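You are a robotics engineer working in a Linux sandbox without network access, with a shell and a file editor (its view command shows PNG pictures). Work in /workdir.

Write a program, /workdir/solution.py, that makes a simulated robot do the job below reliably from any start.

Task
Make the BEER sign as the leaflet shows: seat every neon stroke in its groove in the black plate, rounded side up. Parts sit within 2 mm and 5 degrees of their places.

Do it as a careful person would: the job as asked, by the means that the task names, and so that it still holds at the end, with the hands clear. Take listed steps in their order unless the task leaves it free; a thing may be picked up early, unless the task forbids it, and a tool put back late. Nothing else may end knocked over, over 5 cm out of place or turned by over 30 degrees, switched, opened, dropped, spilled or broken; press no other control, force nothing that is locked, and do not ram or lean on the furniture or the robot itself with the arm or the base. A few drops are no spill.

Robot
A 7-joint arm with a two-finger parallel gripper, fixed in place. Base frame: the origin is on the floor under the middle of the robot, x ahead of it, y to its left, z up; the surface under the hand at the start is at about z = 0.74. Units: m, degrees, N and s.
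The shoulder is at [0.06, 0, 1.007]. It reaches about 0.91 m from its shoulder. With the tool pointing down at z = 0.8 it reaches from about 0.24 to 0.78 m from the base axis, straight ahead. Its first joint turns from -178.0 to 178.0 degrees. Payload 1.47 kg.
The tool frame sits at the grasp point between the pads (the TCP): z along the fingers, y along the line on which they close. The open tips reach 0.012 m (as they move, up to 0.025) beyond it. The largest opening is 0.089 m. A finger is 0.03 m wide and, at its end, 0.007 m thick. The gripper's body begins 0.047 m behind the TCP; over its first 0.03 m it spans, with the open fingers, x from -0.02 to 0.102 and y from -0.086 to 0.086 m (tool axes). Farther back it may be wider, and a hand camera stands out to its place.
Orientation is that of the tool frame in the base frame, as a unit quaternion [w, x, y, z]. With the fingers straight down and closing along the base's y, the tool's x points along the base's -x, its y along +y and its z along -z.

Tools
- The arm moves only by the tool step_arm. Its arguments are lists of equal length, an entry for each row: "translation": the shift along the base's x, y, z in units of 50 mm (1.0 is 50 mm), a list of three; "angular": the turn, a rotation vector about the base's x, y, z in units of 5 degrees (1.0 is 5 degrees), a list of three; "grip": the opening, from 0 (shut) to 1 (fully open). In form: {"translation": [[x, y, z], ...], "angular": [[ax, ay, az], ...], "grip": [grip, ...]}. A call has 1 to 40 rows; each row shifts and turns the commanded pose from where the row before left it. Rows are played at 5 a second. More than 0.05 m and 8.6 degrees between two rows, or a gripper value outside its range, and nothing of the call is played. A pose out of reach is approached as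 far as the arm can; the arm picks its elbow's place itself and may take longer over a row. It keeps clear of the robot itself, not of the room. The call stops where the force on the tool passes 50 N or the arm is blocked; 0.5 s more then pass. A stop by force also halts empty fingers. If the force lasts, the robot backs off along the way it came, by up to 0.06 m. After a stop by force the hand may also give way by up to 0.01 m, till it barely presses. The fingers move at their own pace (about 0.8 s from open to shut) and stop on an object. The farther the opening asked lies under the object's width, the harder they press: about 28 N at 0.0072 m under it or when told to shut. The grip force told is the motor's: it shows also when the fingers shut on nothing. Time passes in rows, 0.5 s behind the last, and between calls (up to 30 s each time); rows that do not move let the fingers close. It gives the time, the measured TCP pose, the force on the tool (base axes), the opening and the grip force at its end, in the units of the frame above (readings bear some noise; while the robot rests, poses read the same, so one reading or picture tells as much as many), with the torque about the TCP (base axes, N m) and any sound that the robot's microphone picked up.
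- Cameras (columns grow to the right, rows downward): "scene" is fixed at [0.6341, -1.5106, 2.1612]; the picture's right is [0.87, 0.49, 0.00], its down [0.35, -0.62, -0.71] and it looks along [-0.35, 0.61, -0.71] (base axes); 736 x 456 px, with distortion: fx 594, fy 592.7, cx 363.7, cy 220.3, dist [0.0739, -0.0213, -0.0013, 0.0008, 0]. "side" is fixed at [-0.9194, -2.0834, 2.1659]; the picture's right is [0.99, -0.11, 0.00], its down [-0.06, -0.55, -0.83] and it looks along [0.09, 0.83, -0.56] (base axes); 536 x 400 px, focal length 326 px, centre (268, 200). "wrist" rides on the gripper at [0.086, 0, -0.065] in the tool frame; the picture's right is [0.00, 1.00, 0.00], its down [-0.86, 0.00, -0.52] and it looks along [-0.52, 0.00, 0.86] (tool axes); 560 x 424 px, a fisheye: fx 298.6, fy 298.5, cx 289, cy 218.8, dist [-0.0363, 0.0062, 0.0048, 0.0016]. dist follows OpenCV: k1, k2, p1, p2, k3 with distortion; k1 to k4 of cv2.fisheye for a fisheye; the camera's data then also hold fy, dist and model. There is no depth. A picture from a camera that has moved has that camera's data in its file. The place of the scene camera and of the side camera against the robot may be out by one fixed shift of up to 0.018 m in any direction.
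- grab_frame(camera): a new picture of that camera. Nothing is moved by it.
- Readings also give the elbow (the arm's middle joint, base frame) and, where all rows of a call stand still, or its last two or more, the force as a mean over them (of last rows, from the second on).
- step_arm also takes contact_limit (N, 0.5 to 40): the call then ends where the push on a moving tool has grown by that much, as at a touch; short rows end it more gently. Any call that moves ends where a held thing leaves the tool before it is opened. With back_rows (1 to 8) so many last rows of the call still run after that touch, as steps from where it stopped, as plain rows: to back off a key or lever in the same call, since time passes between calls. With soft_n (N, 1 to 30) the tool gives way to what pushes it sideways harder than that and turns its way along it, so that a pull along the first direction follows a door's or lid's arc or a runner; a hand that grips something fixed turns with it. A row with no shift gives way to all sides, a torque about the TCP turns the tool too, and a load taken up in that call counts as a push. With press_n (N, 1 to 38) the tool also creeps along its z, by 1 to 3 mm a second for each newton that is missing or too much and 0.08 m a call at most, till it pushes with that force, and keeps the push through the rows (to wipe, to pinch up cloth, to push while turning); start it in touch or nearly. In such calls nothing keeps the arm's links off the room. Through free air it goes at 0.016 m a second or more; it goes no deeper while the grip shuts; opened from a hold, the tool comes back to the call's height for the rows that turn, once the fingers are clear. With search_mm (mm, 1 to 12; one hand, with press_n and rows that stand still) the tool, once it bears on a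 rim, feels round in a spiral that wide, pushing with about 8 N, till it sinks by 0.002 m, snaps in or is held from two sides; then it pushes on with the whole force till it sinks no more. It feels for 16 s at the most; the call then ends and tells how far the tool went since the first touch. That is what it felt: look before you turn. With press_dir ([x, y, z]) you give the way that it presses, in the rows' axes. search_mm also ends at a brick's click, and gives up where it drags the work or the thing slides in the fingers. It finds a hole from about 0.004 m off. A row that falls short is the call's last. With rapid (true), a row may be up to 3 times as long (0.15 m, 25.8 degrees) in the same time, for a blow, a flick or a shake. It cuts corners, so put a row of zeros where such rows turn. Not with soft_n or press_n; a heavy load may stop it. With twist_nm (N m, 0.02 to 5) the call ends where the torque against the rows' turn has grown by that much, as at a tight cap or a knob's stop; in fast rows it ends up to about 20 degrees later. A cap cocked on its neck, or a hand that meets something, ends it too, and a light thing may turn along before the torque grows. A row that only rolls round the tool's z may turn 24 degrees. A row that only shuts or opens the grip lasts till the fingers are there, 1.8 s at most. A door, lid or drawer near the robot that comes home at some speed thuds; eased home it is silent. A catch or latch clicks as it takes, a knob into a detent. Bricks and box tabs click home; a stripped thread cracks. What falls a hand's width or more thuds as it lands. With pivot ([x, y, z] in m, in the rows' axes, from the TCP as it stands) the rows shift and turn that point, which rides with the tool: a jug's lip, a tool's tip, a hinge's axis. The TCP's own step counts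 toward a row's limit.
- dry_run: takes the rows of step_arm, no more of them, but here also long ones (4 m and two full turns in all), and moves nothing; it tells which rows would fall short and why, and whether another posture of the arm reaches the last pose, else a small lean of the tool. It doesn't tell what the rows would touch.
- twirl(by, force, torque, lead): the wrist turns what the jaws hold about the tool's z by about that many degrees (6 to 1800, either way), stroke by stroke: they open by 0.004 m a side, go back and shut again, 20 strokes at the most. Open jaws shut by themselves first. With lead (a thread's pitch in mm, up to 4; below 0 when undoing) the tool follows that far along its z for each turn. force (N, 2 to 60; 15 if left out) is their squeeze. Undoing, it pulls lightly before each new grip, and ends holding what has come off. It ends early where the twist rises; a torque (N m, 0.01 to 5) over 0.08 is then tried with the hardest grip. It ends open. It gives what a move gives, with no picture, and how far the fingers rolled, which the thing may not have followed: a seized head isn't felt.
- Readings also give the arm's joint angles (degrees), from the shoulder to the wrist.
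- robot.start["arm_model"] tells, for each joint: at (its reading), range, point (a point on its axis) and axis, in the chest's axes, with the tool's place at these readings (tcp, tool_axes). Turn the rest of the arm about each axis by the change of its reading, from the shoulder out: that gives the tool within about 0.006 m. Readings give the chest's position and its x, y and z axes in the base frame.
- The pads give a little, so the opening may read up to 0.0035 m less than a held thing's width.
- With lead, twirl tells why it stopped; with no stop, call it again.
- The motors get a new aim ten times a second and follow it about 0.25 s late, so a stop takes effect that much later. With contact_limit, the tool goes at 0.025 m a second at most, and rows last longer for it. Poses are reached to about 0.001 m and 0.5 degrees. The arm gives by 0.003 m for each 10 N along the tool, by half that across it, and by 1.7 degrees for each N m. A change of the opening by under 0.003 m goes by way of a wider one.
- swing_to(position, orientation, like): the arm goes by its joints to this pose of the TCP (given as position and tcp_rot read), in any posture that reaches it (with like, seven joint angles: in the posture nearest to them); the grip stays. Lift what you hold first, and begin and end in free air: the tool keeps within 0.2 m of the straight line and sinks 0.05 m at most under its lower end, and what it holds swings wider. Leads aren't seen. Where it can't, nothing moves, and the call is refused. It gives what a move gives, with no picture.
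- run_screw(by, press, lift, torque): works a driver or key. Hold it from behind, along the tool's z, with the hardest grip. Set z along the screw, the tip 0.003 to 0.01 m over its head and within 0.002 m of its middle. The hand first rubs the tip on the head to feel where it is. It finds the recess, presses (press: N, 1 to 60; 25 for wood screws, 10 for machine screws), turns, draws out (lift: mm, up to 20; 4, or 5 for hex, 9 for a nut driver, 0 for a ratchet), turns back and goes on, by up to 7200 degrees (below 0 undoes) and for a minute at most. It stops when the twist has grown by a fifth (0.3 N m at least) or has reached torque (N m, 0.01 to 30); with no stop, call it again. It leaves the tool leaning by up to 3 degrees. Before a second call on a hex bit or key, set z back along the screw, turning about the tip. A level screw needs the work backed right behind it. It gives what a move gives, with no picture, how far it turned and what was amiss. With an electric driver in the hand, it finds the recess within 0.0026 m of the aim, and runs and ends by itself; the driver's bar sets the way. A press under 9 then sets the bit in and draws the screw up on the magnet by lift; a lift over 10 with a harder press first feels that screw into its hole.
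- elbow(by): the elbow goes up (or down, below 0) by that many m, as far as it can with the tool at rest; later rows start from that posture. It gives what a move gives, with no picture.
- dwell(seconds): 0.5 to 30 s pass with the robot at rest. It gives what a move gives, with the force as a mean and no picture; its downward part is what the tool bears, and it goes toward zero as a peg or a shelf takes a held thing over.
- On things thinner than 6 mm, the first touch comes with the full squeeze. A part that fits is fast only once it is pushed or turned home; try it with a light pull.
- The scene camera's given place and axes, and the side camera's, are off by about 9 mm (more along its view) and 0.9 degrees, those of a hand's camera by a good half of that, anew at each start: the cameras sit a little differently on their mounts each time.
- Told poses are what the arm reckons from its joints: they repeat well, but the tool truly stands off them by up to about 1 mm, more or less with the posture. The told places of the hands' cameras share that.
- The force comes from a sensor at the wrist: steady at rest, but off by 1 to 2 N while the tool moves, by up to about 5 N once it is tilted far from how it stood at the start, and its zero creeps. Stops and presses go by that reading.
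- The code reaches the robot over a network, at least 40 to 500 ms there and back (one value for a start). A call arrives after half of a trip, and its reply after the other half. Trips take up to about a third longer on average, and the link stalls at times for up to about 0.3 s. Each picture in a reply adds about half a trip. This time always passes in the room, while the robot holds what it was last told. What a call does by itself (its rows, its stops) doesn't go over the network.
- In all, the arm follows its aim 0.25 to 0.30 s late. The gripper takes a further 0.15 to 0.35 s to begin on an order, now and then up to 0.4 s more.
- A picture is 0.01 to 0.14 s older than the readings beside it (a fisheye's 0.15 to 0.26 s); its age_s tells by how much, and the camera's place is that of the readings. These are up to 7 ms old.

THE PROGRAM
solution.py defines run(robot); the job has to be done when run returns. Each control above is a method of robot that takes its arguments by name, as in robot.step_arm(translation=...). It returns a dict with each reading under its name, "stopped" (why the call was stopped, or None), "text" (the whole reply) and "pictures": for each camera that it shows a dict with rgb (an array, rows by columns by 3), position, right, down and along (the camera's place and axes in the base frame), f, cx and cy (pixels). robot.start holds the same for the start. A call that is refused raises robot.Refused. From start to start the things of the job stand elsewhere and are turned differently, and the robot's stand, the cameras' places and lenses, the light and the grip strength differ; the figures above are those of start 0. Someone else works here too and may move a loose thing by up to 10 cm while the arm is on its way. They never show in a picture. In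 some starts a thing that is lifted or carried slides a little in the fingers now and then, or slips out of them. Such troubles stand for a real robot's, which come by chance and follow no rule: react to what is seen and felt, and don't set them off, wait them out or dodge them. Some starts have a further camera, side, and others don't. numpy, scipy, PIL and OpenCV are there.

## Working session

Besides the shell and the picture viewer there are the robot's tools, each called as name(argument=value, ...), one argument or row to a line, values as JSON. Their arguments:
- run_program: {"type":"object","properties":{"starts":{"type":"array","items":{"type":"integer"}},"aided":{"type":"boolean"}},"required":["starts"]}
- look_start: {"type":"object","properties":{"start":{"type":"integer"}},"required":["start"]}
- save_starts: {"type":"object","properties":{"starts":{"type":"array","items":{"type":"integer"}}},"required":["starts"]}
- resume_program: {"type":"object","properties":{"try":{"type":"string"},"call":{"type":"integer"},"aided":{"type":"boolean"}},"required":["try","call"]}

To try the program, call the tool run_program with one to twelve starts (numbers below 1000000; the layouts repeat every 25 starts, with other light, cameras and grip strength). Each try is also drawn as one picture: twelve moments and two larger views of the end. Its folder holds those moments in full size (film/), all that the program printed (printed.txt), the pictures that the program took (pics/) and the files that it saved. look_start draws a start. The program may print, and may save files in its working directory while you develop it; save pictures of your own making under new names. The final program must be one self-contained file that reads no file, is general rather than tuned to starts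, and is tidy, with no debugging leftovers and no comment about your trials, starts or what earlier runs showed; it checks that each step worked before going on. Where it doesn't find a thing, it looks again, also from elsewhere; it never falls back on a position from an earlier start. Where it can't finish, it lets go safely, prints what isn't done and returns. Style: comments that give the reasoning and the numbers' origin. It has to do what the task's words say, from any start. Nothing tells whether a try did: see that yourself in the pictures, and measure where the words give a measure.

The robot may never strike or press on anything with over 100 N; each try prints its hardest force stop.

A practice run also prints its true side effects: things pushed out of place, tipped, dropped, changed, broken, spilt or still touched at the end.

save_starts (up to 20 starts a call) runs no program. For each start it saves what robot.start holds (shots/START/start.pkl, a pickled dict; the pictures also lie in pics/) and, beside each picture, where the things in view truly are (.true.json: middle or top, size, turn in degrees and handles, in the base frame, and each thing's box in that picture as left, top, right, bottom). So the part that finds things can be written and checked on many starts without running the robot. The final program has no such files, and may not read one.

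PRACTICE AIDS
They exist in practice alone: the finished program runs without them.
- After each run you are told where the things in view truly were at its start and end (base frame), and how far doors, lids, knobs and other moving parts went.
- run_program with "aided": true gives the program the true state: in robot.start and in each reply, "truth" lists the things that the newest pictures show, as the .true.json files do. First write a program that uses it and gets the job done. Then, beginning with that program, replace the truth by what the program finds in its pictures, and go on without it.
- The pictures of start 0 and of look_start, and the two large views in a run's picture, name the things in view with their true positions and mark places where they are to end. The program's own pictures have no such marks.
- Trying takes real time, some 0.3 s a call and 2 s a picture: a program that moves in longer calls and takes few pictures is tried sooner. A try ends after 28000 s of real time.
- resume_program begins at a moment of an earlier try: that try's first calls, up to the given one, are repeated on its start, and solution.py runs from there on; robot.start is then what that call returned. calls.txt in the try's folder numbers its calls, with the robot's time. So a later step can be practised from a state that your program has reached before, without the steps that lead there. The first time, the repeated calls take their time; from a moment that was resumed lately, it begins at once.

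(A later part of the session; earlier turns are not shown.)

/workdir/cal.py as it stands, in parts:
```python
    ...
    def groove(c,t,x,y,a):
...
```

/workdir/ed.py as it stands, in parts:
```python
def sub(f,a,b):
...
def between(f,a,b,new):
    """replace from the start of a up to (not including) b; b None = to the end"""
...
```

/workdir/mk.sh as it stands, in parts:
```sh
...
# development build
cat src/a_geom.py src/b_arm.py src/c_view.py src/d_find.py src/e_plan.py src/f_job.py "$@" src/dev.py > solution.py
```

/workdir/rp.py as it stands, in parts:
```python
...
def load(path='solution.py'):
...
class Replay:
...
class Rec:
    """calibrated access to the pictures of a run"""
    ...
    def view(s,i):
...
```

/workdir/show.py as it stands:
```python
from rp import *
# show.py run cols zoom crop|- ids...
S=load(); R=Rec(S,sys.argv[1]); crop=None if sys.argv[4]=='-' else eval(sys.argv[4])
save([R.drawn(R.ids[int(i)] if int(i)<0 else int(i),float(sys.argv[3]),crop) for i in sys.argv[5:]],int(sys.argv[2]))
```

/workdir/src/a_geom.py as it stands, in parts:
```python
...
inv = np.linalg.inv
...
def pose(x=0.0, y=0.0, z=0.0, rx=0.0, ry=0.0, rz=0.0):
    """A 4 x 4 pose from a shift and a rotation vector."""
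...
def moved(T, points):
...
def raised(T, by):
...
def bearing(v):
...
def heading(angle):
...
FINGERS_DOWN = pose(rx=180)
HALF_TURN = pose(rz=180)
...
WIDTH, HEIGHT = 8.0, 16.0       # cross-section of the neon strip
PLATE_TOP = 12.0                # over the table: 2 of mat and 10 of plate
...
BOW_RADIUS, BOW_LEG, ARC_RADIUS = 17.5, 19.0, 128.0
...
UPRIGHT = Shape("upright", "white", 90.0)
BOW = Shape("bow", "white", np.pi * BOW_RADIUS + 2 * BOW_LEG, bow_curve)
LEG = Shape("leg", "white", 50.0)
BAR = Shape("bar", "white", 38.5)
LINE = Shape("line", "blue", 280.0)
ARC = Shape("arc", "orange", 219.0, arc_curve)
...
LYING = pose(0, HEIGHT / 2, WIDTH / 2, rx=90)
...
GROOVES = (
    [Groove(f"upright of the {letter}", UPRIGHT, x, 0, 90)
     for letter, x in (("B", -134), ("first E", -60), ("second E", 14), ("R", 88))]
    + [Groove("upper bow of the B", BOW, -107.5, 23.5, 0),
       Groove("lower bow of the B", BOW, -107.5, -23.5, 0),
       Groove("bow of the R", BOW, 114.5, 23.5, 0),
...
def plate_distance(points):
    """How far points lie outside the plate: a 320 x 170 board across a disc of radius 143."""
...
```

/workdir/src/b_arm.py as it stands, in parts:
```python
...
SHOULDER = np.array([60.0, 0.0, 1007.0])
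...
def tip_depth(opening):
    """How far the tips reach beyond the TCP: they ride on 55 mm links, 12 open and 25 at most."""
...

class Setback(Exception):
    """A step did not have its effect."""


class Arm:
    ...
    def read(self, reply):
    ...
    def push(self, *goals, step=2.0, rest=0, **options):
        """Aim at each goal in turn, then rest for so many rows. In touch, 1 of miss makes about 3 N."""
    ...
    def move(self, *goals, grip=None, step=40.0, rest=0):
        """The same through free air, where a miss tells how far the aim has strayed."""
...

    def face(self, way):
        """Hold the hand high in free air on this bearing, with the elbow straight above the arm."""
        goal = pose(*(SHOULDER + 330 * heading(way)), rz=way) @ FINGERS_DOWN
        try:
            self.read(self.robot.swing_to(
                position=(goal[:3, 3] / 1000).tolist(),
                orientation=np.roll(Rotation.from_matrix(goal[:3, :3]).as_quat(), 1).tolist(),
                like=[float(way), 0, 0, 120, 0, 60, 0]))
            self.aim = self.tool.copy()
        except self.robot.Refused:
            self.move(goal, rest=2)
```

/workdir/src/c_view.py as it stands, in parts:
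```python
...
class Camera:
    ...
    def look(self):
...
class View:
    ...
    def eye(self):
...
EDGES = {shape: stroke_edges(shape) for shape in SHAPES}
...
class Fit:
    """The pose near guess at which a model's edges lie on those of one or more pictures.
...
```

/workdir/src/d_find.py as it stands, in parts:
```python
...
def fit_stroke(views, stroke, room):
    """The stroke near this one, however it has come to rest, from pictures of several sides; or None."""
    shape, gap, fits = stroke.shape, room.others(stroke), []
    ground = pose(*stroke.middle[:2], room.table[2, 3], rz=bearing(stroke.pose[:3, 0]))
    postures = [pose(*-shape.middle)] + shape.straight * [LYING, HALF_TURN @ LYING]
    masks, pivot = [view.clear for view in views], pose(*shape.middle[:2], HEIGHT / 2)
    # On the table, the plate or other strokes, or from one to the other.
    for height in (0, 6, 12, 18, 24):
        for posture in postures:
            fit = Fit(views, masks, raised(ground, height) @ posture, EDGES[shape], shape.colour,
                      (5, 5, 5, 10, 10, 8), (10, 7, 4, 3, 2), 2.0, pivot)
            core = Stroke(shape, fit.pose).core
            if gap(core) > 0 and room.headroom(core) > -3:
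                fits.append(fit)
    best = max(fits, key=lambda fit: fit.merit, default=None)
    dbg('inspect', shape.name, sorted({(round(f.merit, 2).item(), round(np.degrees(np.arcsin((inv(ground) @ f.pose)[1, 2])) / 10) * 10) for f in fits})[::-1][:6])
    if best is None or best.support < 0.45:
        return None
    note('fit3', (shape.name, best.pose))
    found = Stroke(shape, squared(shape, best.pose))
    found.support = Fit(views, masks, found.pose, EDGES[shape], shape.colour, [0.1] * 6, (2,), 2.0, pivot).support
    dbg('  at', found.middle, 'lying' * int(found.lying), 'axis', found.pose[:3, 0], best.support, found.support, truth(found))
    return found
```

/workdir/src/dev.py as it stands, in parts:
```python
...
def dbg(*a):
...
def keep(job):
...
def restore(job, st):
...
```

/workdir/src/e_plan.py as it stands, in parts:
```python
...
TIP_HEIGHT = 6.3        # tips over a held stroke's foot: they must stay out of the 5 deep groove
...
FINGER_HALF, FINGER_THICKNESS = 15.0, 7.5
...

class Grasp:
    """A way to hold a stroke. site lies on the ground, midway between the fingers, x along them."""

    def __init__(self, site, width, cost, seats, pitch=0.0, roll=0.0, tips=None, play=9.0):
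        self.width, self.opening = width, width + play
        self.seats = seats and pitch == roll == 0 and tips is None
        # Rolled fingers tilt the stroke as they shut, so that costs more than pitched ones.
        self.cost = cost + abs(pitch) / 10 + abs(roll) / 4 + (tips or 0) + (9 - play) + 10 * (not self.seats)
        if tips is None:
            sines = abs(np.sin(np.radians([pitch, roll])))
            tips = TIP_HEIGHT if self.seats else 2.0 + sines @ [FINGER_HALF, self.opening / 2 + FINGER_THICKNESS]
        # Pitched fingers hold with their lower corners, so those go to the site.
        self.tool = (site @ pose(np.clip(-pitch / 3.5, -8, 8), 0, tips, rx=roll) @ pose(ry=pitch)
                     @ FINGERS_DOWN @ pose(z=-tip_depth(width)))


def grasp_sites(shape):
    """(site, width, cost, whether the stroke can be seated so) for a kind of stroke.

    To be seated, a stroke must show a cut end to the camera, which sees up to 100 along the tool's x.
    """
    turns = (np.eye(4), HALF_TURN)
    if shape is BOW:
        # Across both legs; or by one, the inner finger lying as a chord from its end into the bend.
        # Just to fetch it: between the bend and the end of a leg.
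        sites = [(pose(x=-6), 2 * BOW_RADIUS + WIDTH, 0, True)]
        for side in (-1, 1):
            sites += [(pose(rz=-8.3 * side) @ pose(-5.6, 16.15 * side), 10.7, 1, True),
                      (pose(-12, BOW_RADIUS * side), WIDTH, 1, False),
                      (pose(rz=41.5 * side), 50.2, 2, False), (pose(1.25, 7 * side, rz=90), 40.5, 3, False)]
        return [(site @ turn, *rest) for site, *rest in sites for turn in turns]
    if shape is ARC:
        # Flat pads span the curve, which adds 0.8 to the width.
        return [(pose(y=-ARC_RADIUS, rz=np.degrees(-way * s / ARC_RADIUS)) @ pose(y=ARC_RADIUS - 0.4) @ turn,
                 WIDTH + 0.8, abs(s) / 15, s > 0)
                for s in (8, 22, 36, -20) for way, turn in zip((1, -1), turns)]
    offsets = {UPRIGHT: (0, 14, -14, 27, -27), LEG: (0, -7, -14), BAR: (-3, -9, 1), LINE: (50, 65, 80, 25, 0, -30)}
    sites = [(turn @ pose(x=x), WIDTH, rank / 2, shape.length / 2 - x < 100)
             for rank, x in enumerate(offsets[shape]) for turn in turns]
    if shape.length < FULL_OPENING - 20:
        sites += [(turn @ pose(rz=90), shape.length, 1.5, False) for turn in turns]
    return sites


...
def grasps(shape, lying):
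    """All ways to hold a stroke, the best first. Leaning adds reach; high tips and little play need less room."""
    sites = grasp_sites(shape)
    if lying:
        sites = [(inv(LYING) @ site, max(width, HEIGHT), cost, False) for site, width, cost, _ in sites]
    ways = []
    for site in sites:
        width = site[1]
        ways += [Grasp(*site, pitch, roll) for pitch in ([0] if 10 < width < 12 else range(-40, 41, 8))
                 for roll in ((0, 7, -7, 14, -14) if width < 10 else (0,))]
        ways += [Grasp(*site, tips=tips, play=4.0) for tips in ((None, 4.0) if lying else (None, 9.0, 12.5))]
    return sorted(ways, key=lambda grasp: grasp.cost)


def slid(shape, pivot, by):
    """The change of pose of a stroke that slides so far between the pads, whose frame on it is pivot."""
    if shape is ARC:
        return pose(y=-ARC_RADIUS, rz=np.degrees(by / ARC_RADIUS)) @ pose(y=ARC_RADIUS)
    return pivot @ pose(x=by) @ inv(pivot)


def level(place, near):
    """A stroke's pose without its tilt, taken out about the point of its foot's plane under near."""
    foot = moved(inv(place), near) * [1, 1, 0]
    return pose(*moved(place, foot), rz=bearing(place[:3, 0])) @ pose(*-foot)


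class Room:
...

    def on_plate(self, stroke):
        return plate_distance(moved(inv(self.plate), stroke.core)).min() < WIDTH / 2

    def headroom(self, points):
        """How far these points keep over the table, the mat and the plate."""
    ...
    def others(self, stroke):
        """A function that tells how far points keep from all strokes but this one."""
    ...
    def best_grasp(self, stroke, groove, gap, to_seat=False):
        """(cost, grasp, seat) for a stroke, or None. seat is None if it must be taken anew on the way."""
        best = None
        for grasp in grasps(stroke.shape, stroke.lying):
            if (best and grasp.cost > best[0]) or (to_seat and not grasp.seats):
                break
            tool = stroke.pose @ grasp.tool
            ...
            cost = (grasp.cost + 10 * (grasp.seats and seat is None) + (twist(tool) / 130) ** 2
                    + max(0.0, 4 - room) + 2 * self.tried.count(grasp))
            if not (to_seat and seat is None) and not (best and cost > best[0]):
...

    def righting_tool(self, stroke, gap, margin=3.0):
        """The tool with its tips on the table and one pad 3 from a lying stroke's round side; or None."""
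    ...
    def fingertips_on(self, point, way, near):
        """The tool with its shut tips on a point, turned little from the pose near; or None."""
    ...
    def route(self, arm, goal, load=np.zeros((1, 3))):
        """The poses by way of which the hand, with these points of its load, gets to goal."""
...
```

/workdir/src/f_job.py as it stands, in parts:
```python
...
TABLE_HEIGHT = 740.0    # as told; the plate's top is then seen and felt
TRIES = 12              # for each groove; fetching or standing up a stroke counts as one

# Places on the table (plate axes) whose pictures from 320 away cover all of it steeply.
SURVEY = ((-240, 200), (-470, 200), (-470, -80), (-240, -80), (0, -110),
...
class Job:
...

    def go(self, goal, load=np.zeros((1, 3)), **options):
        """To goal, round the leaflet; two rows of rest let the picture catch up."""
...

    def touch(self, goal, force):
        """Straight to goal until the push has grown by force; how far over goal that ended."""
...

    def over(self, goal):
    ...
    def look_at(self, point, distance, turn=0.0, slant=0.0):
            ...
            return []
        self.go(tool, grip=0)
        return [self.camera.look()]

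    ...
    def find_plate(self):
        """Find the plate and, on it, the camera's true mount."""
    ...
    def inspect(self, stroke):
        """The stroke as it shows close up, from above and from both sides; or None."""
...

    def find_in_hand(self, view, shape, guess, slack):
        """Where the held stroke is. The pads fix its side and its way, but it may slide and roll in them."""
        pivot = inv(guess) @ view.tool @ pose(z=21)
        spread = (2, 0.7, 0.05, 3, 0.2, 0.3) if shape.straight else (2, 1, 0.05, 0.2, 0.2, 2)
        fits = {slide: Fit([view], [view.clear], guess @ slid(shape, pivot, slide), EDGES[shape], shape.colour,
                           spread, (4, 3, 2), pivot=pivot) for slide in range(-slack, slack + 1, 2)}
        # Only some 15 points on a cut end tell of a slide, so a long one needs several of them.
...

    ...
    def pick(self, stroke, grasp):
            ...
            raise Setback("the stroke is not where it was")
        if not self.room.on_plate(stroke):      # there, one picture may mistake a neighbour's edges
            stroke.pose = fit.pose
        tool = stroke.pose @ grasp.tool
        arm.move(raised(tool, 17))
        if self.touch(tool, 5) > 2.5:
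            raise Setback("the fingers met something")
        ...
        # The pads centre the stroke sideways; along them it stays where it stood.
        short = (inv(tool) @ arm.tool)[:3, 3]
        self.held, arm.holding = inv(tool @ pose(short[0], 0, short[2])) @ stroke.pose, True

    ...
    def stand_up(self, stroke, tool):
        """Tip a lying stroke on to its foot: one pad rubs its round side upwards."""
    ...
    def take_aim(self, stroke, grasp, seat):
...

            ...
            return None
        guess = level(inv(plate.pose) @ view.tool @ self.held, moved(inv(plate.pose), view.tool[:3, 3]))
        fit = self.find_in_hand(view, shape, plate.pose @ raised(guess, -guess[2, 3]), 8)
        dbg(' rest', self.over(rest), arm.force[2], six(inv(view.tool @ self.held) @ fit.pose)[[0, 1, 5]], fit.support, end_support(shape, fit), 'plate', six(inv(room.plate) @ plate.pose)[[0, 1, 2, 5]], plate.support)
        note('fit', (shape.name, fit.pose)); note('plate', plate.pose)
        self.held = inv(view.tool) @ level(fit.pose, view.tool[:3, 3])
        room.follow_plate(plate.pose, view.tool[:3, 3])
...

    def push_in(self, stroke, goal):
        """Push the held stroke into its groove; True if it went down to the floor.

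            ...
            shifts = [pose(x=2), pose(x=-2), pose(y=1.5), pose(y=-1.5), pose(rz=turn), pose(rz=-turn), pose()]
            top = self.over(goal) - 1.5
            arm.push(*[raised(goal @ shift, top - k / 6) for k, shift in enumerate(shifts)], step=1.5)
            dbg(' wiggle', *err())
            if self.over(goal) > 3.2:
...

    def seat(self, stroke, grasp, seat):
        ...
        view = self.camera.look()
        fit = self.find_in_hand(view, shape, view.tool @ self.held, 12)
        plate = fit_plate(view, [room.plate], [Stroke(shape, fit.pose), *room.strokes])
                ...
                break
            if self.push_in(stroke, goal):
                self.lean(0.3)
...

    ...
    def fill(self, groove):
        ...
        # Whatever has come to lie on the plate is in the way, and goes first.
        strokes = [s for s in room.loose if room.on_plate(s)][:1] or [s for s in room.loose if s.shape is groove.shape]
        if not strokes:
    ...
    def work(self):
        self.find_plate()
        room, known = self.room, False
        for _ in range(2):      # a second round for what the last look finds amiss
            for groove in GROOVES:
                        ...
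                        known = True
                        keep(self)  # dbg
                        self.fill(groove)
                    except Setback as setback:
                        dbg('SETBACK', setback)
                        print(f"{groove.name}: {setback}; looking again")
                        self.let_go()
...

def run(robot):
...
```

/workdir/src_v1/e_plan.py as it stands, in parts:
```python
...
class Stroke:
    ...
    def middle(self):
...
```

run_program(
  starts=[31,3],
  aided=true,
)

```text
start 31: the program ran to its end; ended at 3468 s after 2525 calls; force stops 0; side effects: none; picture: runs/011_start31/film.png
truly, at the start (base frame, m): white neon upright middle [0.199, 0.698, 0.748], turned 149.0 degrees; white neon upright middle [0.23, 0.601, 0.748], turned -49.0 degrees; white neon upright middle [0.056, 0.669, 0.748], turned 36.0 degrees; white neon upright middle [0.335, 0.601, 0.748], turned 42.0 degrees; white neon bow middle [0.132, 0.619, 0.748], turned 46.0 degrees; white neon bow middle [0.331, 0.697, 0.748], turned -86.0 degrees; white neon bow middle [0.84, 0.228, 0.748], turned 49.0 degrees; short white neon bar middle [0.66, 0.095, 0.748], turned -129.0 degrees; short white neon bar middle [0.689, -0.126, 0.748], turned -2.0 degrees; short white neon bar middle [0.489, 0.094, 0.748], turned 173.0 degrees; short white neon bar middle [0.56, 0.0, 0.748], turned -41.0 degrees; short white neon bar middle [0.798, 0.308, 0.748], turned -23.0 degrees; short white neon bar middle [0.546, 0.068, 0.748], turned 113.0 degrees; white neon leg middle [0.757, 0.218, 0.748], turned 13.0 degrees; long blue neon line middle [0.539, 0.496, 0.748], turned -49.0 degrees; long blue neon line middle [0.629, 0.244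, 0.748], turned 50.0 degrees
truly, at the end (base frame, m): white neon upright middle [0.508, 0.285, 0.755], turned 45.0 degrees; white neon upright middle [0.456, 0.337, 0.755], turned -135.0 degrees; white neon upright middle [0.403, 0.39, 0.755], turned 45.0 degrees; white neon upright middle [0.351, 0.442, 0.755], turned 45.0 degrees; white neon bow middle [0.388, 0.438, 0.755], turned -45.0 degrees; white neon bow middle [0.339, 0.481, 0.756], turned -45.0 degrees; white neon bow middle [0.84, 0.228, 0.748], turned 49.0 degrees; short white neon bar middle [0.66, 0.095, 0.748], turned -129.0 degrees; short white neon bar middle [0.689, -0.126, 0.748], turned -2.0 degrees; short white neon bar middle [0.489, 0.094, 0.748], turned 173.0 degrees; short white neon bar middle [0.56, 0.0, 0.748], turned -41.0 degrees; short white neon bar middle [0.798, 0.308, 0.748], turned -23.0 degrees; short white neon bar middle [0.546, 0.068, 0.748], turned 113.0 degrees; white neon leg middle [0.757, 0.218, 0.748], turned 13.0 degrees; long blue neon line middle [0.539, 0.496, 0.748], turned -49.0 degrees; long blue neon line middle [0.629, 0.244, 0.748], turned 50.0 degrees

start 3: the program ran to its end; ended at 938 s after 510 calls; force stops 0; side effects: none; picture: runs/011_start3/film.png
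truly, at the start (base frame, m): white neon upright middle [0.34, 0.231, 0.748], turned -172.0 degrees; white neon upright middle [0.412, 0.29, 0.748], turned -97.0 degrees; white neon upright middle [0.479, 0.257, 0.748], turned -99.0 degrees; white neon upright middle [0.681, 0.262, 0.748], turned 25.0 degrees; white neon bow middle [0.541, 0.238, 0.748], turned 159.0 degrees; white neon bow middle [0.403, 0.379, 0.748], turned 125.0 degrees; white neon bow middle [0.565, -0.372, 0.748], turned 26.0 degrees; short white neon bar middle [0.357, -0.303, 0.748], turned -36.0 degrees; short white neon bar middle [0.35, -0.241, 0.748], turned 51.0 degrees; short white neon bar middle [0.452, -0.413, 0.748], turned -30.0 degrees; short white neon bar middle [0.278, -0.106, 0.748], turned 155.0 degrees; short white neon bar middle [0.58, -0.265, 0.748], turned -102.0 degrees; short white neon bar middle [0.421, -0.231, 0.748], turned 101.0 degrees; white neon leg middle [0.473, -0.23, 0.748], turned -80.0 degrees; long blue neon line middle [0.472, 0.182, 0.748], turned -3.0 degrees; long blue neon line middle [0.269, -0.294, 0.748], turned 86.0 degrees
truly, at the end (base frame, m): white neon upright middle [0.461, 0.04, 0.755], turned -180.0 degrees; white neon upright middle [0.46, -0.034, 0.755], turned -180.0 degrees; white neon upright middle [0.46, -0.108, 0.755], turned -180.0 degrees; white neon upright middle [0.461, 0.114, 0.755], turned 0.0 degrees; white neon bow middle [0.484, 0.087, 0.755], turned -90.0 degrees; white neon bow middle [0.484, -0.136, 0.755], turned -89.0 degrees; white neon bow middle [0.436, 0.086, 0.755], turned -90.0 degrees; short white neon bar middle [0.461, 0.013, 0.755], turned 90.0 degrees; short white neon bar middle [0.42, -0.061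, 0.755], turned -90.0 degrees; short white neon bar middle [0.42, 0.013, 0.755], turned 90.0 degrees; short white neon bar middle [0.502, 0.014, 0.755], turned -90.0 degrees; short white neon bar middle [0.461, -0.061, 0.755], turned -90.0 degrees; short white neon bar middle [0.502, -0.061, 0.755], turned 90.0 degrees; white neon leg middle [0.435, -0.139, 0.755], turned 34.0 degrees; long blue neon line middle [0.529, -0.02, 0.755], turned -90.0 degrees; long blue neon line middle [0.392, -0.019, 0.755], turned 90.0 degrees
```

```bash
cd /workdir; ./odd 011_start3; ./lg 011_start31 140 330 | cut -c1-200; ./lg 011_start31 330 | grep -c SETBACK;  ./lg 011_start31 330 | grep SETBACK | cut -d' ' -f2- | sort | uniq -c; ./lg 011_start31 2440 | tail -12 | cut -c1-200
```

```text
[15] cal [460.01 -19.53 751.65 -0.03 0.02 -90] 0.91 [-4.84 -0.04 2.06 0.06 -0.07 -0.27] [-0.02 0.81 0.2 -0.1]
[43] survey 11 missing []
[225] wiggle [0.1 0.2 0.2] 0.7 [0 0 0]
[141] push [0.1 0.4 0.3] 2.0 [1 0 0]
[142] home [-0.3 0.6 0.5] -0.0 [-2 -2 6]
[148] press [-0.64]
[151] press [-0.5]
[151] upper bow of the B cost 0.07 at [-415 -26 8] lean [0 -0] w 43.0
[153] look [-1.8 -0.21 -2.85 0.02] 0.79 0.78
[156] grip 42.8 43.0 [-0.77 -0.04 0.26 0.07 0.11 0.22]
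[159] hand [-0.01 0.18 -0.01 0.51] 0.71 0.0 plate 0.96
[163] rest 0.11 2.4 [0 -0.1 -0.36] 0.89 1.0 plate [-0.37 0.59 -0.1 -0.01] 0.94
[167] push [-0.2 0.4 0.4] 4.2 [-1 -1 4]
[168] wiggle [-0.2 0.2 0.2] 1.7 [-1 0 -0]
[169] home [0 0.4 0.4] 0.1 [-2 -2 6]
[175] press [-0.58]
[178] press [-0.5]
[178] lower bow of the B cost 11.64 at [-326 166 8] lean [16 1] w 43.0
[180] look [-1.35 0.02 -0.87 -0.03] 0.89 1.0
[183] grip 42.8 43.0 [0.13 -0.31 0.7 -0.07 0.16 -0]
[185] aside [-198.09 80.01 8]
[188] lower bow of the B cost 1.29 at [-198 80 8] lean [0 -0] w 10.7
[190] look [-0.09 -0.32 -0.11 -0.11] 0.76 1.0
[193] grip 11.2 10.7 [-0.02 0.01 -0.28 -0.14 -0.31 0.21]
[194] SETBACK the stroke slipped out of the fingers
[198] plate 0.81 [0.17 0.24 0.11 0 -0.01 0.05]
[200] leaflet 34.22 [7.39 230.23 0 -0.04 0.01 2]
[218] found [('bow', 32)]
[224] inspect bow [(0.38, 0), (0.29, 0), (0.28, 0), (0.24, 0)]
[224] at [346.73 543.95 752.26] axis [0.59 -0.79 0.16] 0.53 0.52 ('true', [0.345, 0.545, 0.748], -54.0, 0)
[224] survey 11 missing []
[224] lower bow of the B cost 1.7 at [-210 70 12] lean [-9 -3] w 10.7
[227] look [-0.57 0.4 0.21 0.92] 0.5 0.0
[230] grip 8.8 10.7 [-0.36 -0.3 -2.08 0.12 0.26 0.34]
[233] hand [0.04 0.11 -0.02 0.46] 0.48 0.0 plate 0.95
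[236] !! rest high 6.66
[238] aside [-198.09 56.01 8]
[241] SETBACK the stroke did not go in
[245] plate 0.8 [0.62 0.34 -0.03 0 -0.01 -0.01]
[247] leaflet 34.23 [7.39 230.23 0 -0.04 0.01 2]
[265] found [('bow', 29)]
[271] inspect bow [(0.48, 0), (0.37, 0), (0.36, 0), (0.32, 0)]
[271] at [343.39 529.71 748.74] axis [0.69 -0.73 0.02] 0.57 0.65 ('true', [0.342, 0.531, 0.748], -47.0, 0)
[271] survey 11 missing []
[271] lower bow of the B cost 3.37 at [-202 57 9] lean [-1 -0] w 10.7
[273] look [-0.02 0.19 -0.1 0.08] 0.7 0.77
[276] grip 11.2 10.7 [0.5 0.46 -0.17 0.02 0 0.34]
 [278] stopped in row 8: the held thing left the tool; the commanded pose is now the measured one
[278] SETBACK the stroke slipped out of the fingers
[282] plate 0.79 [0.05 0.17 0.02 0 -0.01 0.05]
[284] leaflet 34.19 [5.39 230.16 0 -0.04 0.01 2]
[302] found [('bow', 12)]
[308] inspect bow [(0.66, 0), (0.31, 10), (0.3, 10), (0.25, 0)]
[308] at [340.11 479.36 756.59] axis [0.64 -0.63 0.45] 0.88 0.88 ('true', [0.339, 0.48, 0.756], -45.0, 26)
[308] survey 11 missing []
[308] lower bow of the B cost 3.57 at [-169 20 16] lean [-19 -19] w 10.7
[310] look [-1.03 0.08 0.49 0.45] 0.67 1.0
[312] SETBACK the fingers met something
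[316] plate 0.79 [0.03 0.14 -0.12 -0.01 -0.01 0.01]
[318] leaflet 34.12 [7.39 230.23 0 -0.04 0.01 2]
307
    305 SETBACK the arm did not get there
      2 SETBACK the fingers met something
[2505] SETBACK the arm did not get there
 [2507] out of reach, approached as far as the arm can: row 2 (row 2: joint 1 at its end (1 is at the shoulder); short by 0.004 m and 0.0 degrees)
[2509] plate 0.81 [-0.14 0.34 0.12 0 -0.01 0.02]
[2511] leaflet 34.88 [7.39 230.23 0 -0.04 0.01 2]
 [2512] out of reach, approached as far as the arm can: row 3 (row 3: joint 1 at its end (1 is at the shoulder); short by 0.029 m and 3.0 degrees)
[2512] SETBACK the arm did not get there
 [2514] out of reach, approached as far as the arm can: row 2 (row 2: joint 1 at its end (1 is at the shoulder); short by 0.005 m and 0.0 degrees)
[2516] plate 0.78 [0 0.15 0.02 0 -0.01 -0.01]
[2518] leaflet 34.6 [5.39 230.16 0 -0.04 0.01 2]
 [2519] out of reach, approached as far as the arm can: row 3 (row 3: joint 1 at its end (1 is at the shoulder); short by 0.029 m and 3.0 degrees)
[2519] SETBACK the arm did not get there
 [2521] out of reach, approached as far as the arm can: row 2 (row 2: joint 1 at its end (1 is at the shoulder); short by 0.006 m and 0.0 degrees)
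```

```bash
cd /workdir && for r in runs/009* runs/010* runs/011*; do ./lg $(basename $r) | grep -E 'grip [0-9.]+ 10.7' | awk -v r=$(basename $r) '{printf "%s %s; ", r,$3}'; done; echo; python3 - <<'E'
from rp import *
r=Replay('011_start31')
for i in list(range(1,420,22)):
    x=r.all[i][2]
    if 'joint angles' not in x: x=r.all[i-1][2]
    print(i,np.array(x['joint angles']).round())
r=Replay('011_start3')
print([round(l[2]['joint angles'][2]) for l in r.all[::15] if 'joint angles' in l[2]])
E
python3 show.py 011_start31 3 1.6 "(130,40,450,300)" 190 220 222 224 304 310
```

```text
009_start0 10.5; 009_start4 10.4; 009_start6 10.8; 009_start7 10.4; 009_start7 10.9; 010_start1 10.8; 010_start1 10.8; 010_start2 10.7; 010_start3 10.8; 011_start3 10.8; 011_start31 11.2; 011_start31 8.8; 011_start31 11.2; 
1 [ 40. -29.   1. 138.   1.  71.  -1.]
23 [ 10. -15.  30. 135.  12.  44.  -9.]
45 [ 50.  49.  23.  73. -20.  62.  34.]
67 [ 30.  22.  28. 122. -17.  40.  24.]
89 [ 25.  25.  25. 116. -16.  42.  14.]
111 [ 19.  27.  23. 116. -17.  40.   8.]
133 [ 11.  26.  22. 113. -14.  43.  -4.]
155 [ 63.  46.  26.  90. -24.  50.  52.]
177 [ 48.  32.   6. 105.  -5.  43. 102.]
199 [  8.  23.  40.  97. -19.  52.  12.]
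221 [ 17.  39.  49.  98. -30.  55. -42.]
243 [ 47.  33.  19.  98. -13.  51. 116.]
265 [21. 35.  5. 71. -4. 59.  2.]
287 [ 53.  42.  34.  75. -30.  46.  16.]
309 [ 65.  35.  10.  94. -31.  68. 125.]
331 [ 14.  14. -20. 103.   6.  48.  -5.]
353 [ 74.  32. -17.  78.  11.  57.  -6.]
375 [  77.   17.  -14.  119.  -19.   31. -121.]
397 [129. -58. -68. 131. -63.  73.  44.]
419 [129. -58. -68. 130. -63.  73.  44.]
[1, 64, 36, 33, 45, 33, 27, 30, 54, 53, 35, 56, 26, 19, 43, 45, 23, 49, 44, 23, 31, 33, 31, 38, 28, 31, 23, 27, 13]
```

View /workdir/v/a.png

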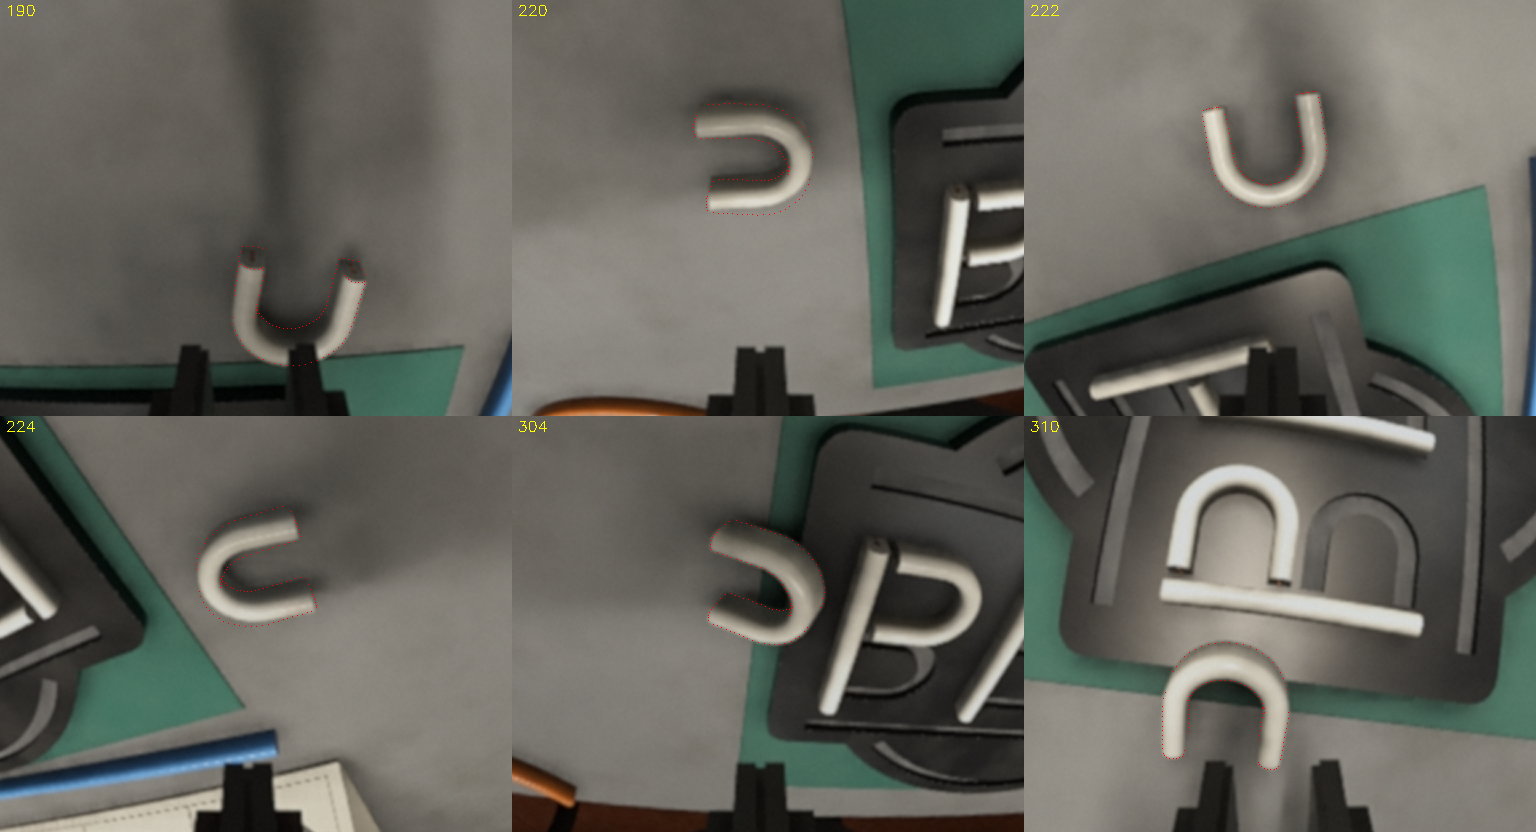

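```bash
cd /workdir && python3 - <<'E'
from rp import *
r=Replay('011_start31')
for i in [191,192,193,194,195,274,275,276,277,278,311,312]:
    n,k,x=r.all[i]; print(i,len(k['translation']),round(k['grip'][0]*88.7,1),x['t'],np.array(x['position'])*1000,x['grip_width'],x['grasp_force'],x['ft_force'],x['stopped'],x.get('sound'))
print([ (i,round(l[2]['joint angles'][0]),round(l[2]['joint angles'][1]),round(l[2]['joint angles'][2])) for i,l in enumerate(r.all) if 372<i<398 and 'joint angles' in l[2]])
for d in ('009_start0','009_start4','009_start6','009_start7','010_start1','010_start2','010_start3','011_start3'):
    r=Replay(d); w=[round(l[2]['grip_width']*1000,1) for l in r.all if 'grip_width' in l[2] and l[1].get('grip',[1])[0]<0.02 and 9.3<l[2]['grip_width']*1000<12]; print(d,w[:14],max(l[2].get('grasp_force',0) for l in r.all))
E
./lg 011_start31 0 165 | grep -E 'hand|rest' | cut -c1-60; ./lg 011_start3 | grep -E 'rest' | awk '{printf "%s ",$3}'; ./lg 011_start31 330 400 | cut -c1-170
```

```text
191 1 19.7 300.8 [344.7 537.9 787.7] 0.02 0.0 [0.5, -0.5, 0.2] None None
192 9 19.7 303.2 [344.4 538.  770.5] 0.02 0.1 [0.5, -0.2, 0.2] None None
193 1 0.0 304.4 [344.9 538.  771.5] 0.0112 26.0 [1.0, -0.3, 1.5] None None
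194 4 0.0 306.0 [345.  538.3 802.8] 0.0 19.6 [0.4, -0.1, 0.0] None None
195 1 4.0 307.5 [344.7 538.4 801.7] 0.004 0.2 [0.1, -0.3, -0.1] None None
274 1 19.7 431.7 [326.8 523.  789.3] 0.02 0.1 [0.3, -0.2, 0.6] None None
275 9 19.7 434.2 [327.  523.8 772.1] 0.02 0.1 [0.8, -0.1, 0.5] None None
276 1 0.0 435.5 [327.  523.8 772. ] 0.0112 25.9 [0.8, -0.1, 0.7] None None
277 4 0.0 436.9 [327.1 523.1 803.5] 0.0112 26.1 [0.2, -0.5, 0.8] None None
278 9 0.0 439.0 [338.7 408.1 802.5] 0.0 21.4 [0.6, -0.7, 0.2] stopped in row 8: the held thing left the tool; the commanded pose is now the measured one None
311 1 19.7 492.1 [317.5 477.5 792.1] 0.02 0.0 [1.0, -0.4, 0.4] None None
312 9 19.7 494.2 [318.2 478.9 784.9] 0.02 0.1 [-0.2, -0.8, 1.7] stopped in row 7: the force on the tool changed by as much as was asked; the commanded pose now lies on the row's line, as far along as the tool got None
[(373, 70, 21, -18), (375, 77, 17, -14), (377, 115, 50, -55), (379, 114, 51, -54), (380, 113, 52, -53), (381, 113, 52, -53), (382, 114, 50, -55), (383, 113, -33, -64), (385, 170, -35, -113), (387, 175, -58, -92), (388, 175, -58, -92), (389, 175, -56, -92), (390, 130, -58, -68), (392, 165, -56, -92), (394, 176, -56, -94), (395, 176, -56, -94), (396, 176, -57, -92), (397, 129, -58, -68)]
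009_start0 [10.5, 10.5, 10.5, 10.5, 10.5, 10.5, 10.5, 10.5, 10.5, 10.5, 10.5, 10.5, 10.5, 10.5] 28.6
009_start4 [10.4, 10.4, 9.6, 9.6, 9.6, 9.6, 9.6, 9.6, 9.6, 9.6, 9.9, 9.9] 22.7
009_start6 [10.8, 10.8, 10.8, 10.8, 10.8, 10.8, 10.8, 10.8, 10.8, 10.8, 10.8, 10.8, 10.8] 23.7
009_start7 [10.4, 10.4, 10.4, 10.4, 10.4, 10.4, 10.4, 10.4, 10.4, 10.4, 10.4, 10.4, 10.0, 10.4] 28.7
010_start1 [10.8, 10.8, 10.8, 10.8, 10.8, 10.8, 10.8, 10.8, 10.8, 10.8, 10.8, 10.8, 10.8, 10.8] 28.8
010_start2 [10.7, 10.7, 10.7, 10.7, 10.7, 10.7, 10.7, 10.7, 10.7, 10.7, 10.7, 10.7] 25.6
010_start3 [10.8, 10.8, 10.8, 10.8, 10.8, 10.8, 10.8, 10.8, 10.8, 10.8, 10.8, 10.8, 9.7, 9.7] 28.7
011_start3 [10.8, 10.8, 10.8, 10.8, 10.8, 10.8, 10.8, 10.8, 10.8, 10.8, 10.8, 10.8] 28.8
[51] hand [0.06 0.11 -0.05 0.05] 0.98 0.92 plate 0.81
[55] rest 0.05 2.6 [-0.01 0.03 0.04] 0.89 0.62 plate [-0.38 
[78] hand [-0.83 0.03 0.22 0.12] 0.98 0.92 plate 0.84
[82] rest -0.21 2.6 [0.15 -0.04 0.01] 0.94 0.77 plate [-0.38
[103] hand [0.15 0.03 0.02 0.18] 0.98 0.92 plate 0.89
[107] rest -0.15 2.9 [-0.01 0.02 0.09] 0.92 0.69 plate [-0.0
[132] hand [-0.02 -0.09 0 0.08] 0.98 0.92 plate 0.83
[136] rest -0.15 2.9 [0.04 0.1 0.1] 0.94 0.77 plate [-0.33 -
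[159] hand [-0.01 0.18 -0.01 0.51] 0.71 0.0 plate 0.96
[163] rest 0.11 2.4 [0 -0.1 -0.36] 0.89 1.0 plate [-0.37 0.5
-0.42 0.25 0.2 -0.23 -0.24 -0.14 1.6 -0.21 -0.26 -0.41 1.42 -0.24 -0.34 0.45 -0.01 0.19 0.18 0.04 [336] found [('bow', 13)]
[342] inspect bow [(0.66, 0), (0.31, 10), (0.3, 10), (0.25, 0)]
[342] at [340.22 479.44 756.9] axis [0.64 -0.63 0.45] 0.89 0.89 ('true', [0.339, 0.481, 0.756], -45.0, 26)
[342] survey 11 missing []
[342] lower bow of the B cost 5.57 at [-169 20 17] lean [-19 -19] w 10.7
[344] look [-0.97 0.43 0.31 0.38] 0.67 1.0
[346] SETBACK the fingers met something
[350] plate 0.78 [-0.24 0.39 -0.02 0 -0.01 0.02]
[352] leaflet 34.15 [7.39 230.23 0 -0.04 0.01 2]
[370] found [('bow', 12)]
[376] inspect bow [(0.68, 0), (0.31, 10), (0.31, 0), (0.25, 0)]
[376] at [340.41 479.36 756.7] axis [0.64 -0.63 0.44] 0.88 0.88 ('true', [0.339, 0.481, 0.756], -45.0, 26)
[376] survey 11 missing []
[376] lower bow of the B cost 6.57 at [-169 20 17] lean [-19 -18] w 10.7
[378] look [-1.21 0.39 0.46 0.44] 0.68 0.83
[380] SETBACK the fingers met something
[384] plate 0.75 [-0.06 0.45 0.15 0 -0.01 -0.01]
[386] leaflet 34.58 [7.39 230.23 0 -0.04 0.01 2]
 [387] out of reach, approached as far as the arm can: row 3 (row 3: joint 1 at its end (1 is at the shoulder); short by 0.03 m and 3.0 degrees)
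[387] SETBACK the arm did not get there
 [389] out of reach, approached as far as the arm can: row 2 (row 2: joint 1 at its end (1 is at the shoulder); short by 0.006 m and 0.0 degrees)
[391] plate 0.79 [-0.28 0.27 0.21 0 -0.01 0.04]
[393] leaflet 34.57 [7.39 230.23 0 -0.04 0.01 2]
 [394] out of reach, approached as far as the arm can: row 3 (row 3: joint 1 at its end (1 is at the shoulder); short by 0.029 m and 3.0 degrees)
[394] SETBACK the arm did not get there
 [396] out of reach, approached as far as the arm can: row 2 (row 2: joint 1 at its end (1 is at the shoulder); short by 0.005 m and 0.0 degrees)
[398] plate 0.79 [-0.57 0.39 0.16 0 -0.01 -0.01]
[400] leaflet 34.68 [7.39 230.23 0 -0.04 0.01 2]
```

```bash
cd /workdir && python3 - <<'E'
from ed import *
between('e_plan.py','class Grasp:','    if shape is ARC:','''class Grasp:
    """A way to hold a stroke. site lies on the ground, midway between the fingers, x along them.

    tips is the height of the fingers' lowest corner, play how much wider they are before they shut.
    """

    def __init__(self, site, width, cost, seats=False, pitch=0.0, roll=0.0, tips=2.0, play=9.0):
        self.width, self.opening, self.seats = width, width + play, seats
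        # Rolled fingers tilt the stroke as they shut, so that costs more than pitched ones.
        self.cost = cost + (not seats) * (8 + abs(pitch) / 10 + abs(roll) / 4 + tips + (9 - play))
        self.pads = site @ pose(z=9)
        tips += abs(np.sin(np.radians([pitch, roll]))) @ [FINGER_HALF, self.opening / 2 + FINGER_THICKNESS]
        # Pitched fingers hold with their lower corners, so those go to the site.
        self.tool = (site @ pose(np.clip(-pitch / 3.5, -8, 8), 0, tips, rx=roll) @ pose(ry=pitch)
                     @ FINGERS_DOWN @ pose(z=-tip_depth(width)))


def grasp_sites(shape):
    """(site, width, cost, whether upright fingers can seat the stroke so) for a kind of stroke.

    To be seated, a stroke must show a cut end to the camera, which sees up to 100 along the tool's x.
    """
    turns = (np.eye(4), HALF_TURN)
    if shape is BOW:
        # Across both legs; or, just to fetch it, by one leg or between a leg's end and the bend.
        sites = [(pose(x=-6), 2 * BOW_RADIUS + WIDTH, 0, True)]
        for side in (-1, 1):
            sites += [(pose(-12, BOW_RADIUS * side), WIDTH, 1, False),
                      (pose(rz=41.5 * side), 50.2, 2, False), (pose(1.25, 7 * side, rz=90), 40.5, 3, False)]
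        return [(site @ turn, *rest) for site, *rest in sites for turn in turns]
''')
between('e_plan.py','    ways = []\n','def slid','''    ways = []
    for site, width, cost, seats in sites:
        ways += seats * [Grasp(site, width, cost, True, tips=TIP_HEIGHT)]
        ways += [Grasp(site, width, cost, False, pitch, roll) for pitch in range(-40, 41, 8)
                 for roll in ((0, 7, -7, 14, -14) if width < 10 else (0,))]
        ways += [Grasp(site, width, cost, tips=tips, play=4.0) for tips in ((2, 4) if lying else (2, 7, 10, 12.5))]
    if shape is BOW:
        # No finger fits between the two bows of the B, so one is seated by a leg. The leg is shorter
        # than a finger is wide; pitched by 22, the inner finger passes over the bend.
        ways += [Grasp(pose(-11, BOW_RADIUS * side), WIDTH, 1, True, -22, tips=TIP_HEIGHT - 0.3) for side in (-1, 1)]
    return sorted(ways, key=lambda grasp: grasp.cost)


''')
between('d_find.py','    masks, pivot = [view.clear','''    dbg('inspect',''','''    masks, pivot = [view.clear for view in views], pose(*shape.middle[:2], HEIGHT / 2)
    for posture in postures:
        def fit_from(height, free):
            fit = Fit(views, masks, raised(ground, height) @ posture, EDGES[shape], shape.colour,
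                      (5, 5, 5 * free, 10 * free, 10 * free, 8), (10, 7, 4, 3, 2), 2.0, inv(posture))
            return fit, Stroke(shape, fit.pose).core

        for height in (0, 2, PLATE_TOP):        # flat on the table, the mat or the plate
            fit, core = fit_from(height, 0.001)
            if abs(room.headroom(core) - WIDTH / 2) < 0.5 and gap(core) > 0:
                fit.merit += 0.05               # as it needs three unknowns fewer
                fits.append(fit)
        for height in range(0, 25, 6):          # tilted, if the plate or another stroke can hold it so
            fit, core = fit_from(height, 1.0)
            if room.headroom(core) > -3 and gap(core) > 0 and (gap(core) < 8 or room.on_plate(core)):
                fits.append(fit)
    best = max(fits, key=lambda fit: fit.merit, default=None)
''')
sub('d_find.py','''masks, pivot = [view.clear for view in views], pose(*shape.middle[:2], HEIGHT / 2)''','''masks = [view.clear for view in views]''')
sub('d_find.py','''[0.1] * 6, (2,), 2.0, pivot)''','''[0.1] * 6, (2,), 2.0)''')
sub('e_plan.py','''    def on_plate(self, stroke):
        return plate_distance(moved(inv(self.plate), stroke.core)).min() < WIDTH / 2
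''','''    def on_plate(self, core):
        return plate_distance(moved(inv(self.plate), core)).min() < WIDTH / 2 + 2
''')
f='f_job.py'
sub(f,'self.room.on_plate(stroke):','self.room.on_plate(stroke.core):')
sub(f,'room.on_plate(s)][:1] or [s for s in room.loose if s.shape is groove.shape]','room.on_plate(s.core)][:1]\n        strokes = strokes or [s for s in room.loose if s.shape is groove.shape]')
sub(f,'        arm.move(raised(tool, 17))\n','        arm.move(pose(*17 * (stroke.pose @ grasp.pads)[:3, 2]) @ tool)\n')
sub(f,'''        short = (inv(tool) @ arm.tool)[:3, 3]
''','''        short = (inv(tool) @ arm.tool)[:3, 3]
''')
sub(f,'''    def find_in_hand(self, view, shape, guess, slack):''','''    def find_in_hand(self, view, shape, grasp, guess, slack):''')
sub(f,'''        pivot = inv(guess) @ view.tool @ pose(z=21)
''','')
sub(f,'slid(shape, pivot, slide)','slid(shape, grasp.pads, slide)')
sub(f,'(4, 3, 2), pivot=pivot)','(4, 3, 2), pivot=grasp.pads)')
sub(f,'find_in_hand(view, shape, plate.pose','find_in_hand(view, shape, grasp, plate.pose')
sub(f,'find_in_hand(view, shape, view.tool','find_in_hand(view, shape, grasp, view.tool')
sub(f,'def push_in(self, stroke, goal):','def push_in(self, stroke, grasp, goal):')
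sub(f,'self.push_in(stroke, goal)','self.push_in(stroke, grasp, goal)')
sub(f,'''            top = self.over(goal) - 1.5
            arm.push(*[raised(goal @ shift, top - k / 6) for k, shift in enumerate(shifts)], step=1.5)
''','''            top, pads = self.over(goal) - 1.5, self.held @ grasp.pads
            arm.push(*[raised(goal @ pads @ shift @ inv(pads), top - k / 6) for k, shift in enumerate(shifts)], step=1.5)
''')
sub(f,'''        guess = level(inv(plate.pose) @ view.tool @ self.held, moved(inv(plate.pose), view.tool[:3, 3]))''','''        guess = level(inv(plate.pose) @ view.tool @ self.held, grasp)''')
s=open('src/'+f).read(); open('src/'+f,'w').write(s.replace('level(fit.pose, view.tool[:3, 3])','level(fit.pose, grasp)'))
between('e_plan.py','def level(','    return pose(*moved(place, foot)','''def level(place, grasp):
    """A held stroke's pose without its tilt, taken out about its foot under the pads."""
    foot = grasp.pads[:3, 3] * [1, 1, 0]
''')
sub('e_plan.py','2 * self.tried.count(grasp)','6 * self.tried.count(grasp)')
between(f,'    def go(self','    def touch','''    def travel(self, goal, load=np.zeros((1, 3)), **options):
        """To goal, round the leaflet; two rows of rest let the picture catch up. False if it fell short."""
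        arm, room = self.arm, self.room
        if arm.wound_up() and not arm.holding:
            dbg('!! wound up', arm.reply["joint angles"])
            way = bearing(room.table[:3, 3] - SHOULDER)
            arm.move(*room.route(arm, facing(way)))
            arm.face(way)
        return arm.move(*room.route(arm, goal, load), rest=2, **options)

    def go(self, goal, *load, **options):
        if not self.travel(goal, *load, **options):
            raise Setback("the arm did not get there")

''')
sub(f,'''        self.go(tool, grip=0)
        return [self.camera.look()]''','''        self.travel(tool, grip=0)
        return [self.camera.look()]''')
between('b_arm.py','    def face','        try:','''    def wound_up(self):
        """Whether the elbow, which the arm places by itself, has strayed far to one side."""
        joints = self.reply["joint angles"]
        return abs(joints[0] - bearing(self.tool[:3, 3] - SHOULDER)) > 60 or abs(joints[2]) > 80

    def face(self, way):
        """Hold the hand high in free air on this bearing, with the elbow straight above the arm."""
        goal = facing(way)
''')
sub('b_arm.py','class Setback','''def facing(way):
    return pose(*(SHOULDER + 330 * heading(way)), rz=way) @ FINGERS_DOWN


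class Setback''')
sub(f,'''        room, known = self.room, False
''','''        room, known, setbacks = self.room, False, 0
''')
sub(f,'''                        keep(self)  # dbg
                        known = False
''','''                        keep(self)  # dbg
                        known, setbacks = False, setbacks + 1
                        if setbacks == SETBACKS:
                            raise
''')
sub(f,'''counts as one
''','''counts as one
SETBACKS = 14           # in all, before the job is given up
''')
E
cat > x_common.py <<'E'

def _state(run, call):
    import pickle
    return [n[2] for n in pickle.load(open('/workdir/runs/%s/notes.pkl' % run, 'rb')) if n[1] == 'state' and n[0] <= call][-1]
E
cat > mkx.py <<'E'
"""mkx.py RUN CALL [tail]: a build that goes on from a moment of an earlier try"""
import sys,pickle,subprocess,base64
st=[n for n in pickle.load(open(f'runs/{sys.argv[1]}/notes.pkl','rb')) if n[1]=='state' and n[0]<=int(sys.argv[2])][-1]
print('state at call',st[0])
open('/tmp/x.py','w').write(f'''
import base64 as _b64
Job.find_plate = lambda self: restore(self, _pk.loads(_b64.b64decode({base64.b64encode(pickle.dumps(st[2]))!r})))
'''+(open(sys.argv[3]).read() if len(sys.argv)>3 else ''))
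subprocess.run(['./mk.sh','/tmp/x.py'])
E
rm x_common.py
cat > x_right.py <<'E'
def _work(self):
    self.find_plate(); room, arm = self.room, self.arm
    done = []
    for shape in (UPRIGHT, BAR, LINE, LEG, UPRIGHT, BAR):
        opts = [(s, p) for s in room.loose if s.shape is shape and s not in done for p in (s.pose, s.pose @ HALF_TURN)
                if room.righting_tool(Stroke(shape, p @ pose(y=-12) @ LYING), room.others(s)) is not None]
        if not opts: continue
        s, p = opts[0]; room.loose.remove(s)
        t = room.fingertips_on(moved(p, [0, 15, 11]), bearing(p[:3, 0]), arm.aim)
        self.go(raised(t, 40), grip=0); arm.move(t); arm.move(pose(*-12 * p[:3, 1]) @ t, step=5); arm.move(raised(arm.aim, 40))
        dbg('== knocked', shape.name, 'expected axis', p[:3, 0])
        s = Stroke(shape, p @ pose(y=-12))
        for k in range(3):
            s = self.inspect(s)
            if s is None or not s.lying: break
            if k == 0 and s.pose[:3, 0] @ p[:3, 0] < 0:
                dbg('WRONG SIDE'); s.pose = s.pose @ inv(LYING) @ HALF_TURN @ LYING
            t = room.righting_tool(s, room.others(s), 0)
            if t is None: break
            self.stand_up(s, t)
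        if s: room.loose.append(s); done.append(s)
Job.work = _work
E
python3 mkx.py 011_start3 43 x_right.py; cat > t15.py <<'E'
from rp import *
import time
S=load(); globals().update({k:v for k,v in vars(S).items() if not k.startswith('__')})
R=Rec(S,'011_start31'); j=Job(R.r)
for c in (224,271,308):
    restore(j,[n[2] for n in R.notes if n[1]=='state' and n[0]<c-10][-1]); vs=[R.view(c-k) for k in (4,2,0)]
    p=[n[2][1] for n in R.notes if n[1]=='fit3' and n[0]==c][0]
    t=time.time(); s=fit_stroke(vs,Stroke(BOW,p),j.room); print(time.time()-t)
    t=time.time(); b=j.room.best_grasp(s,GROOVES[5],j.room.others(s)); print(b[0],b[1].width,b[2] is not None,time.time()-t)
E
python3 t15.py
```

```text
state at call 43
[224] inspect bow [(0.58, 0)]
[224]   at [347.   544.16 748.13]  axis [ 0.59 -0.8   0.  ] 0.64 0.65 ('true', [0.345, 0.545, 0.748], -54.0, 0)
0.4453248977661133
1.8222139772090684 8.0 True 0.05047035217285156
[271] inspect bow [(0.6, 0)]
[271]   at [343.5  529.8  748.12]  axis [ 0.69 -0.73  0.  ] 0.63 0.63 ('true', [0.342, 0.531, 0.748], -47.0, 0)
0.43782758712768555
1.7228894084723567 8.0 True 0.012839317321777344
[308] inspect bow [(0.66, 0), (0.31, 10), (0.3, 10), (0.28, 0), (0.27, 0)]
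[308]   at [340.15 479.37 756.64]  axis [ 0.64 -0.63  0.45] 0.88 0.88 ('true', [0.339, 0.48, 0.756], -45.0, 26)
0.4269535541534424
1.683810651578714 8.0 True 0.010007619857788086
```

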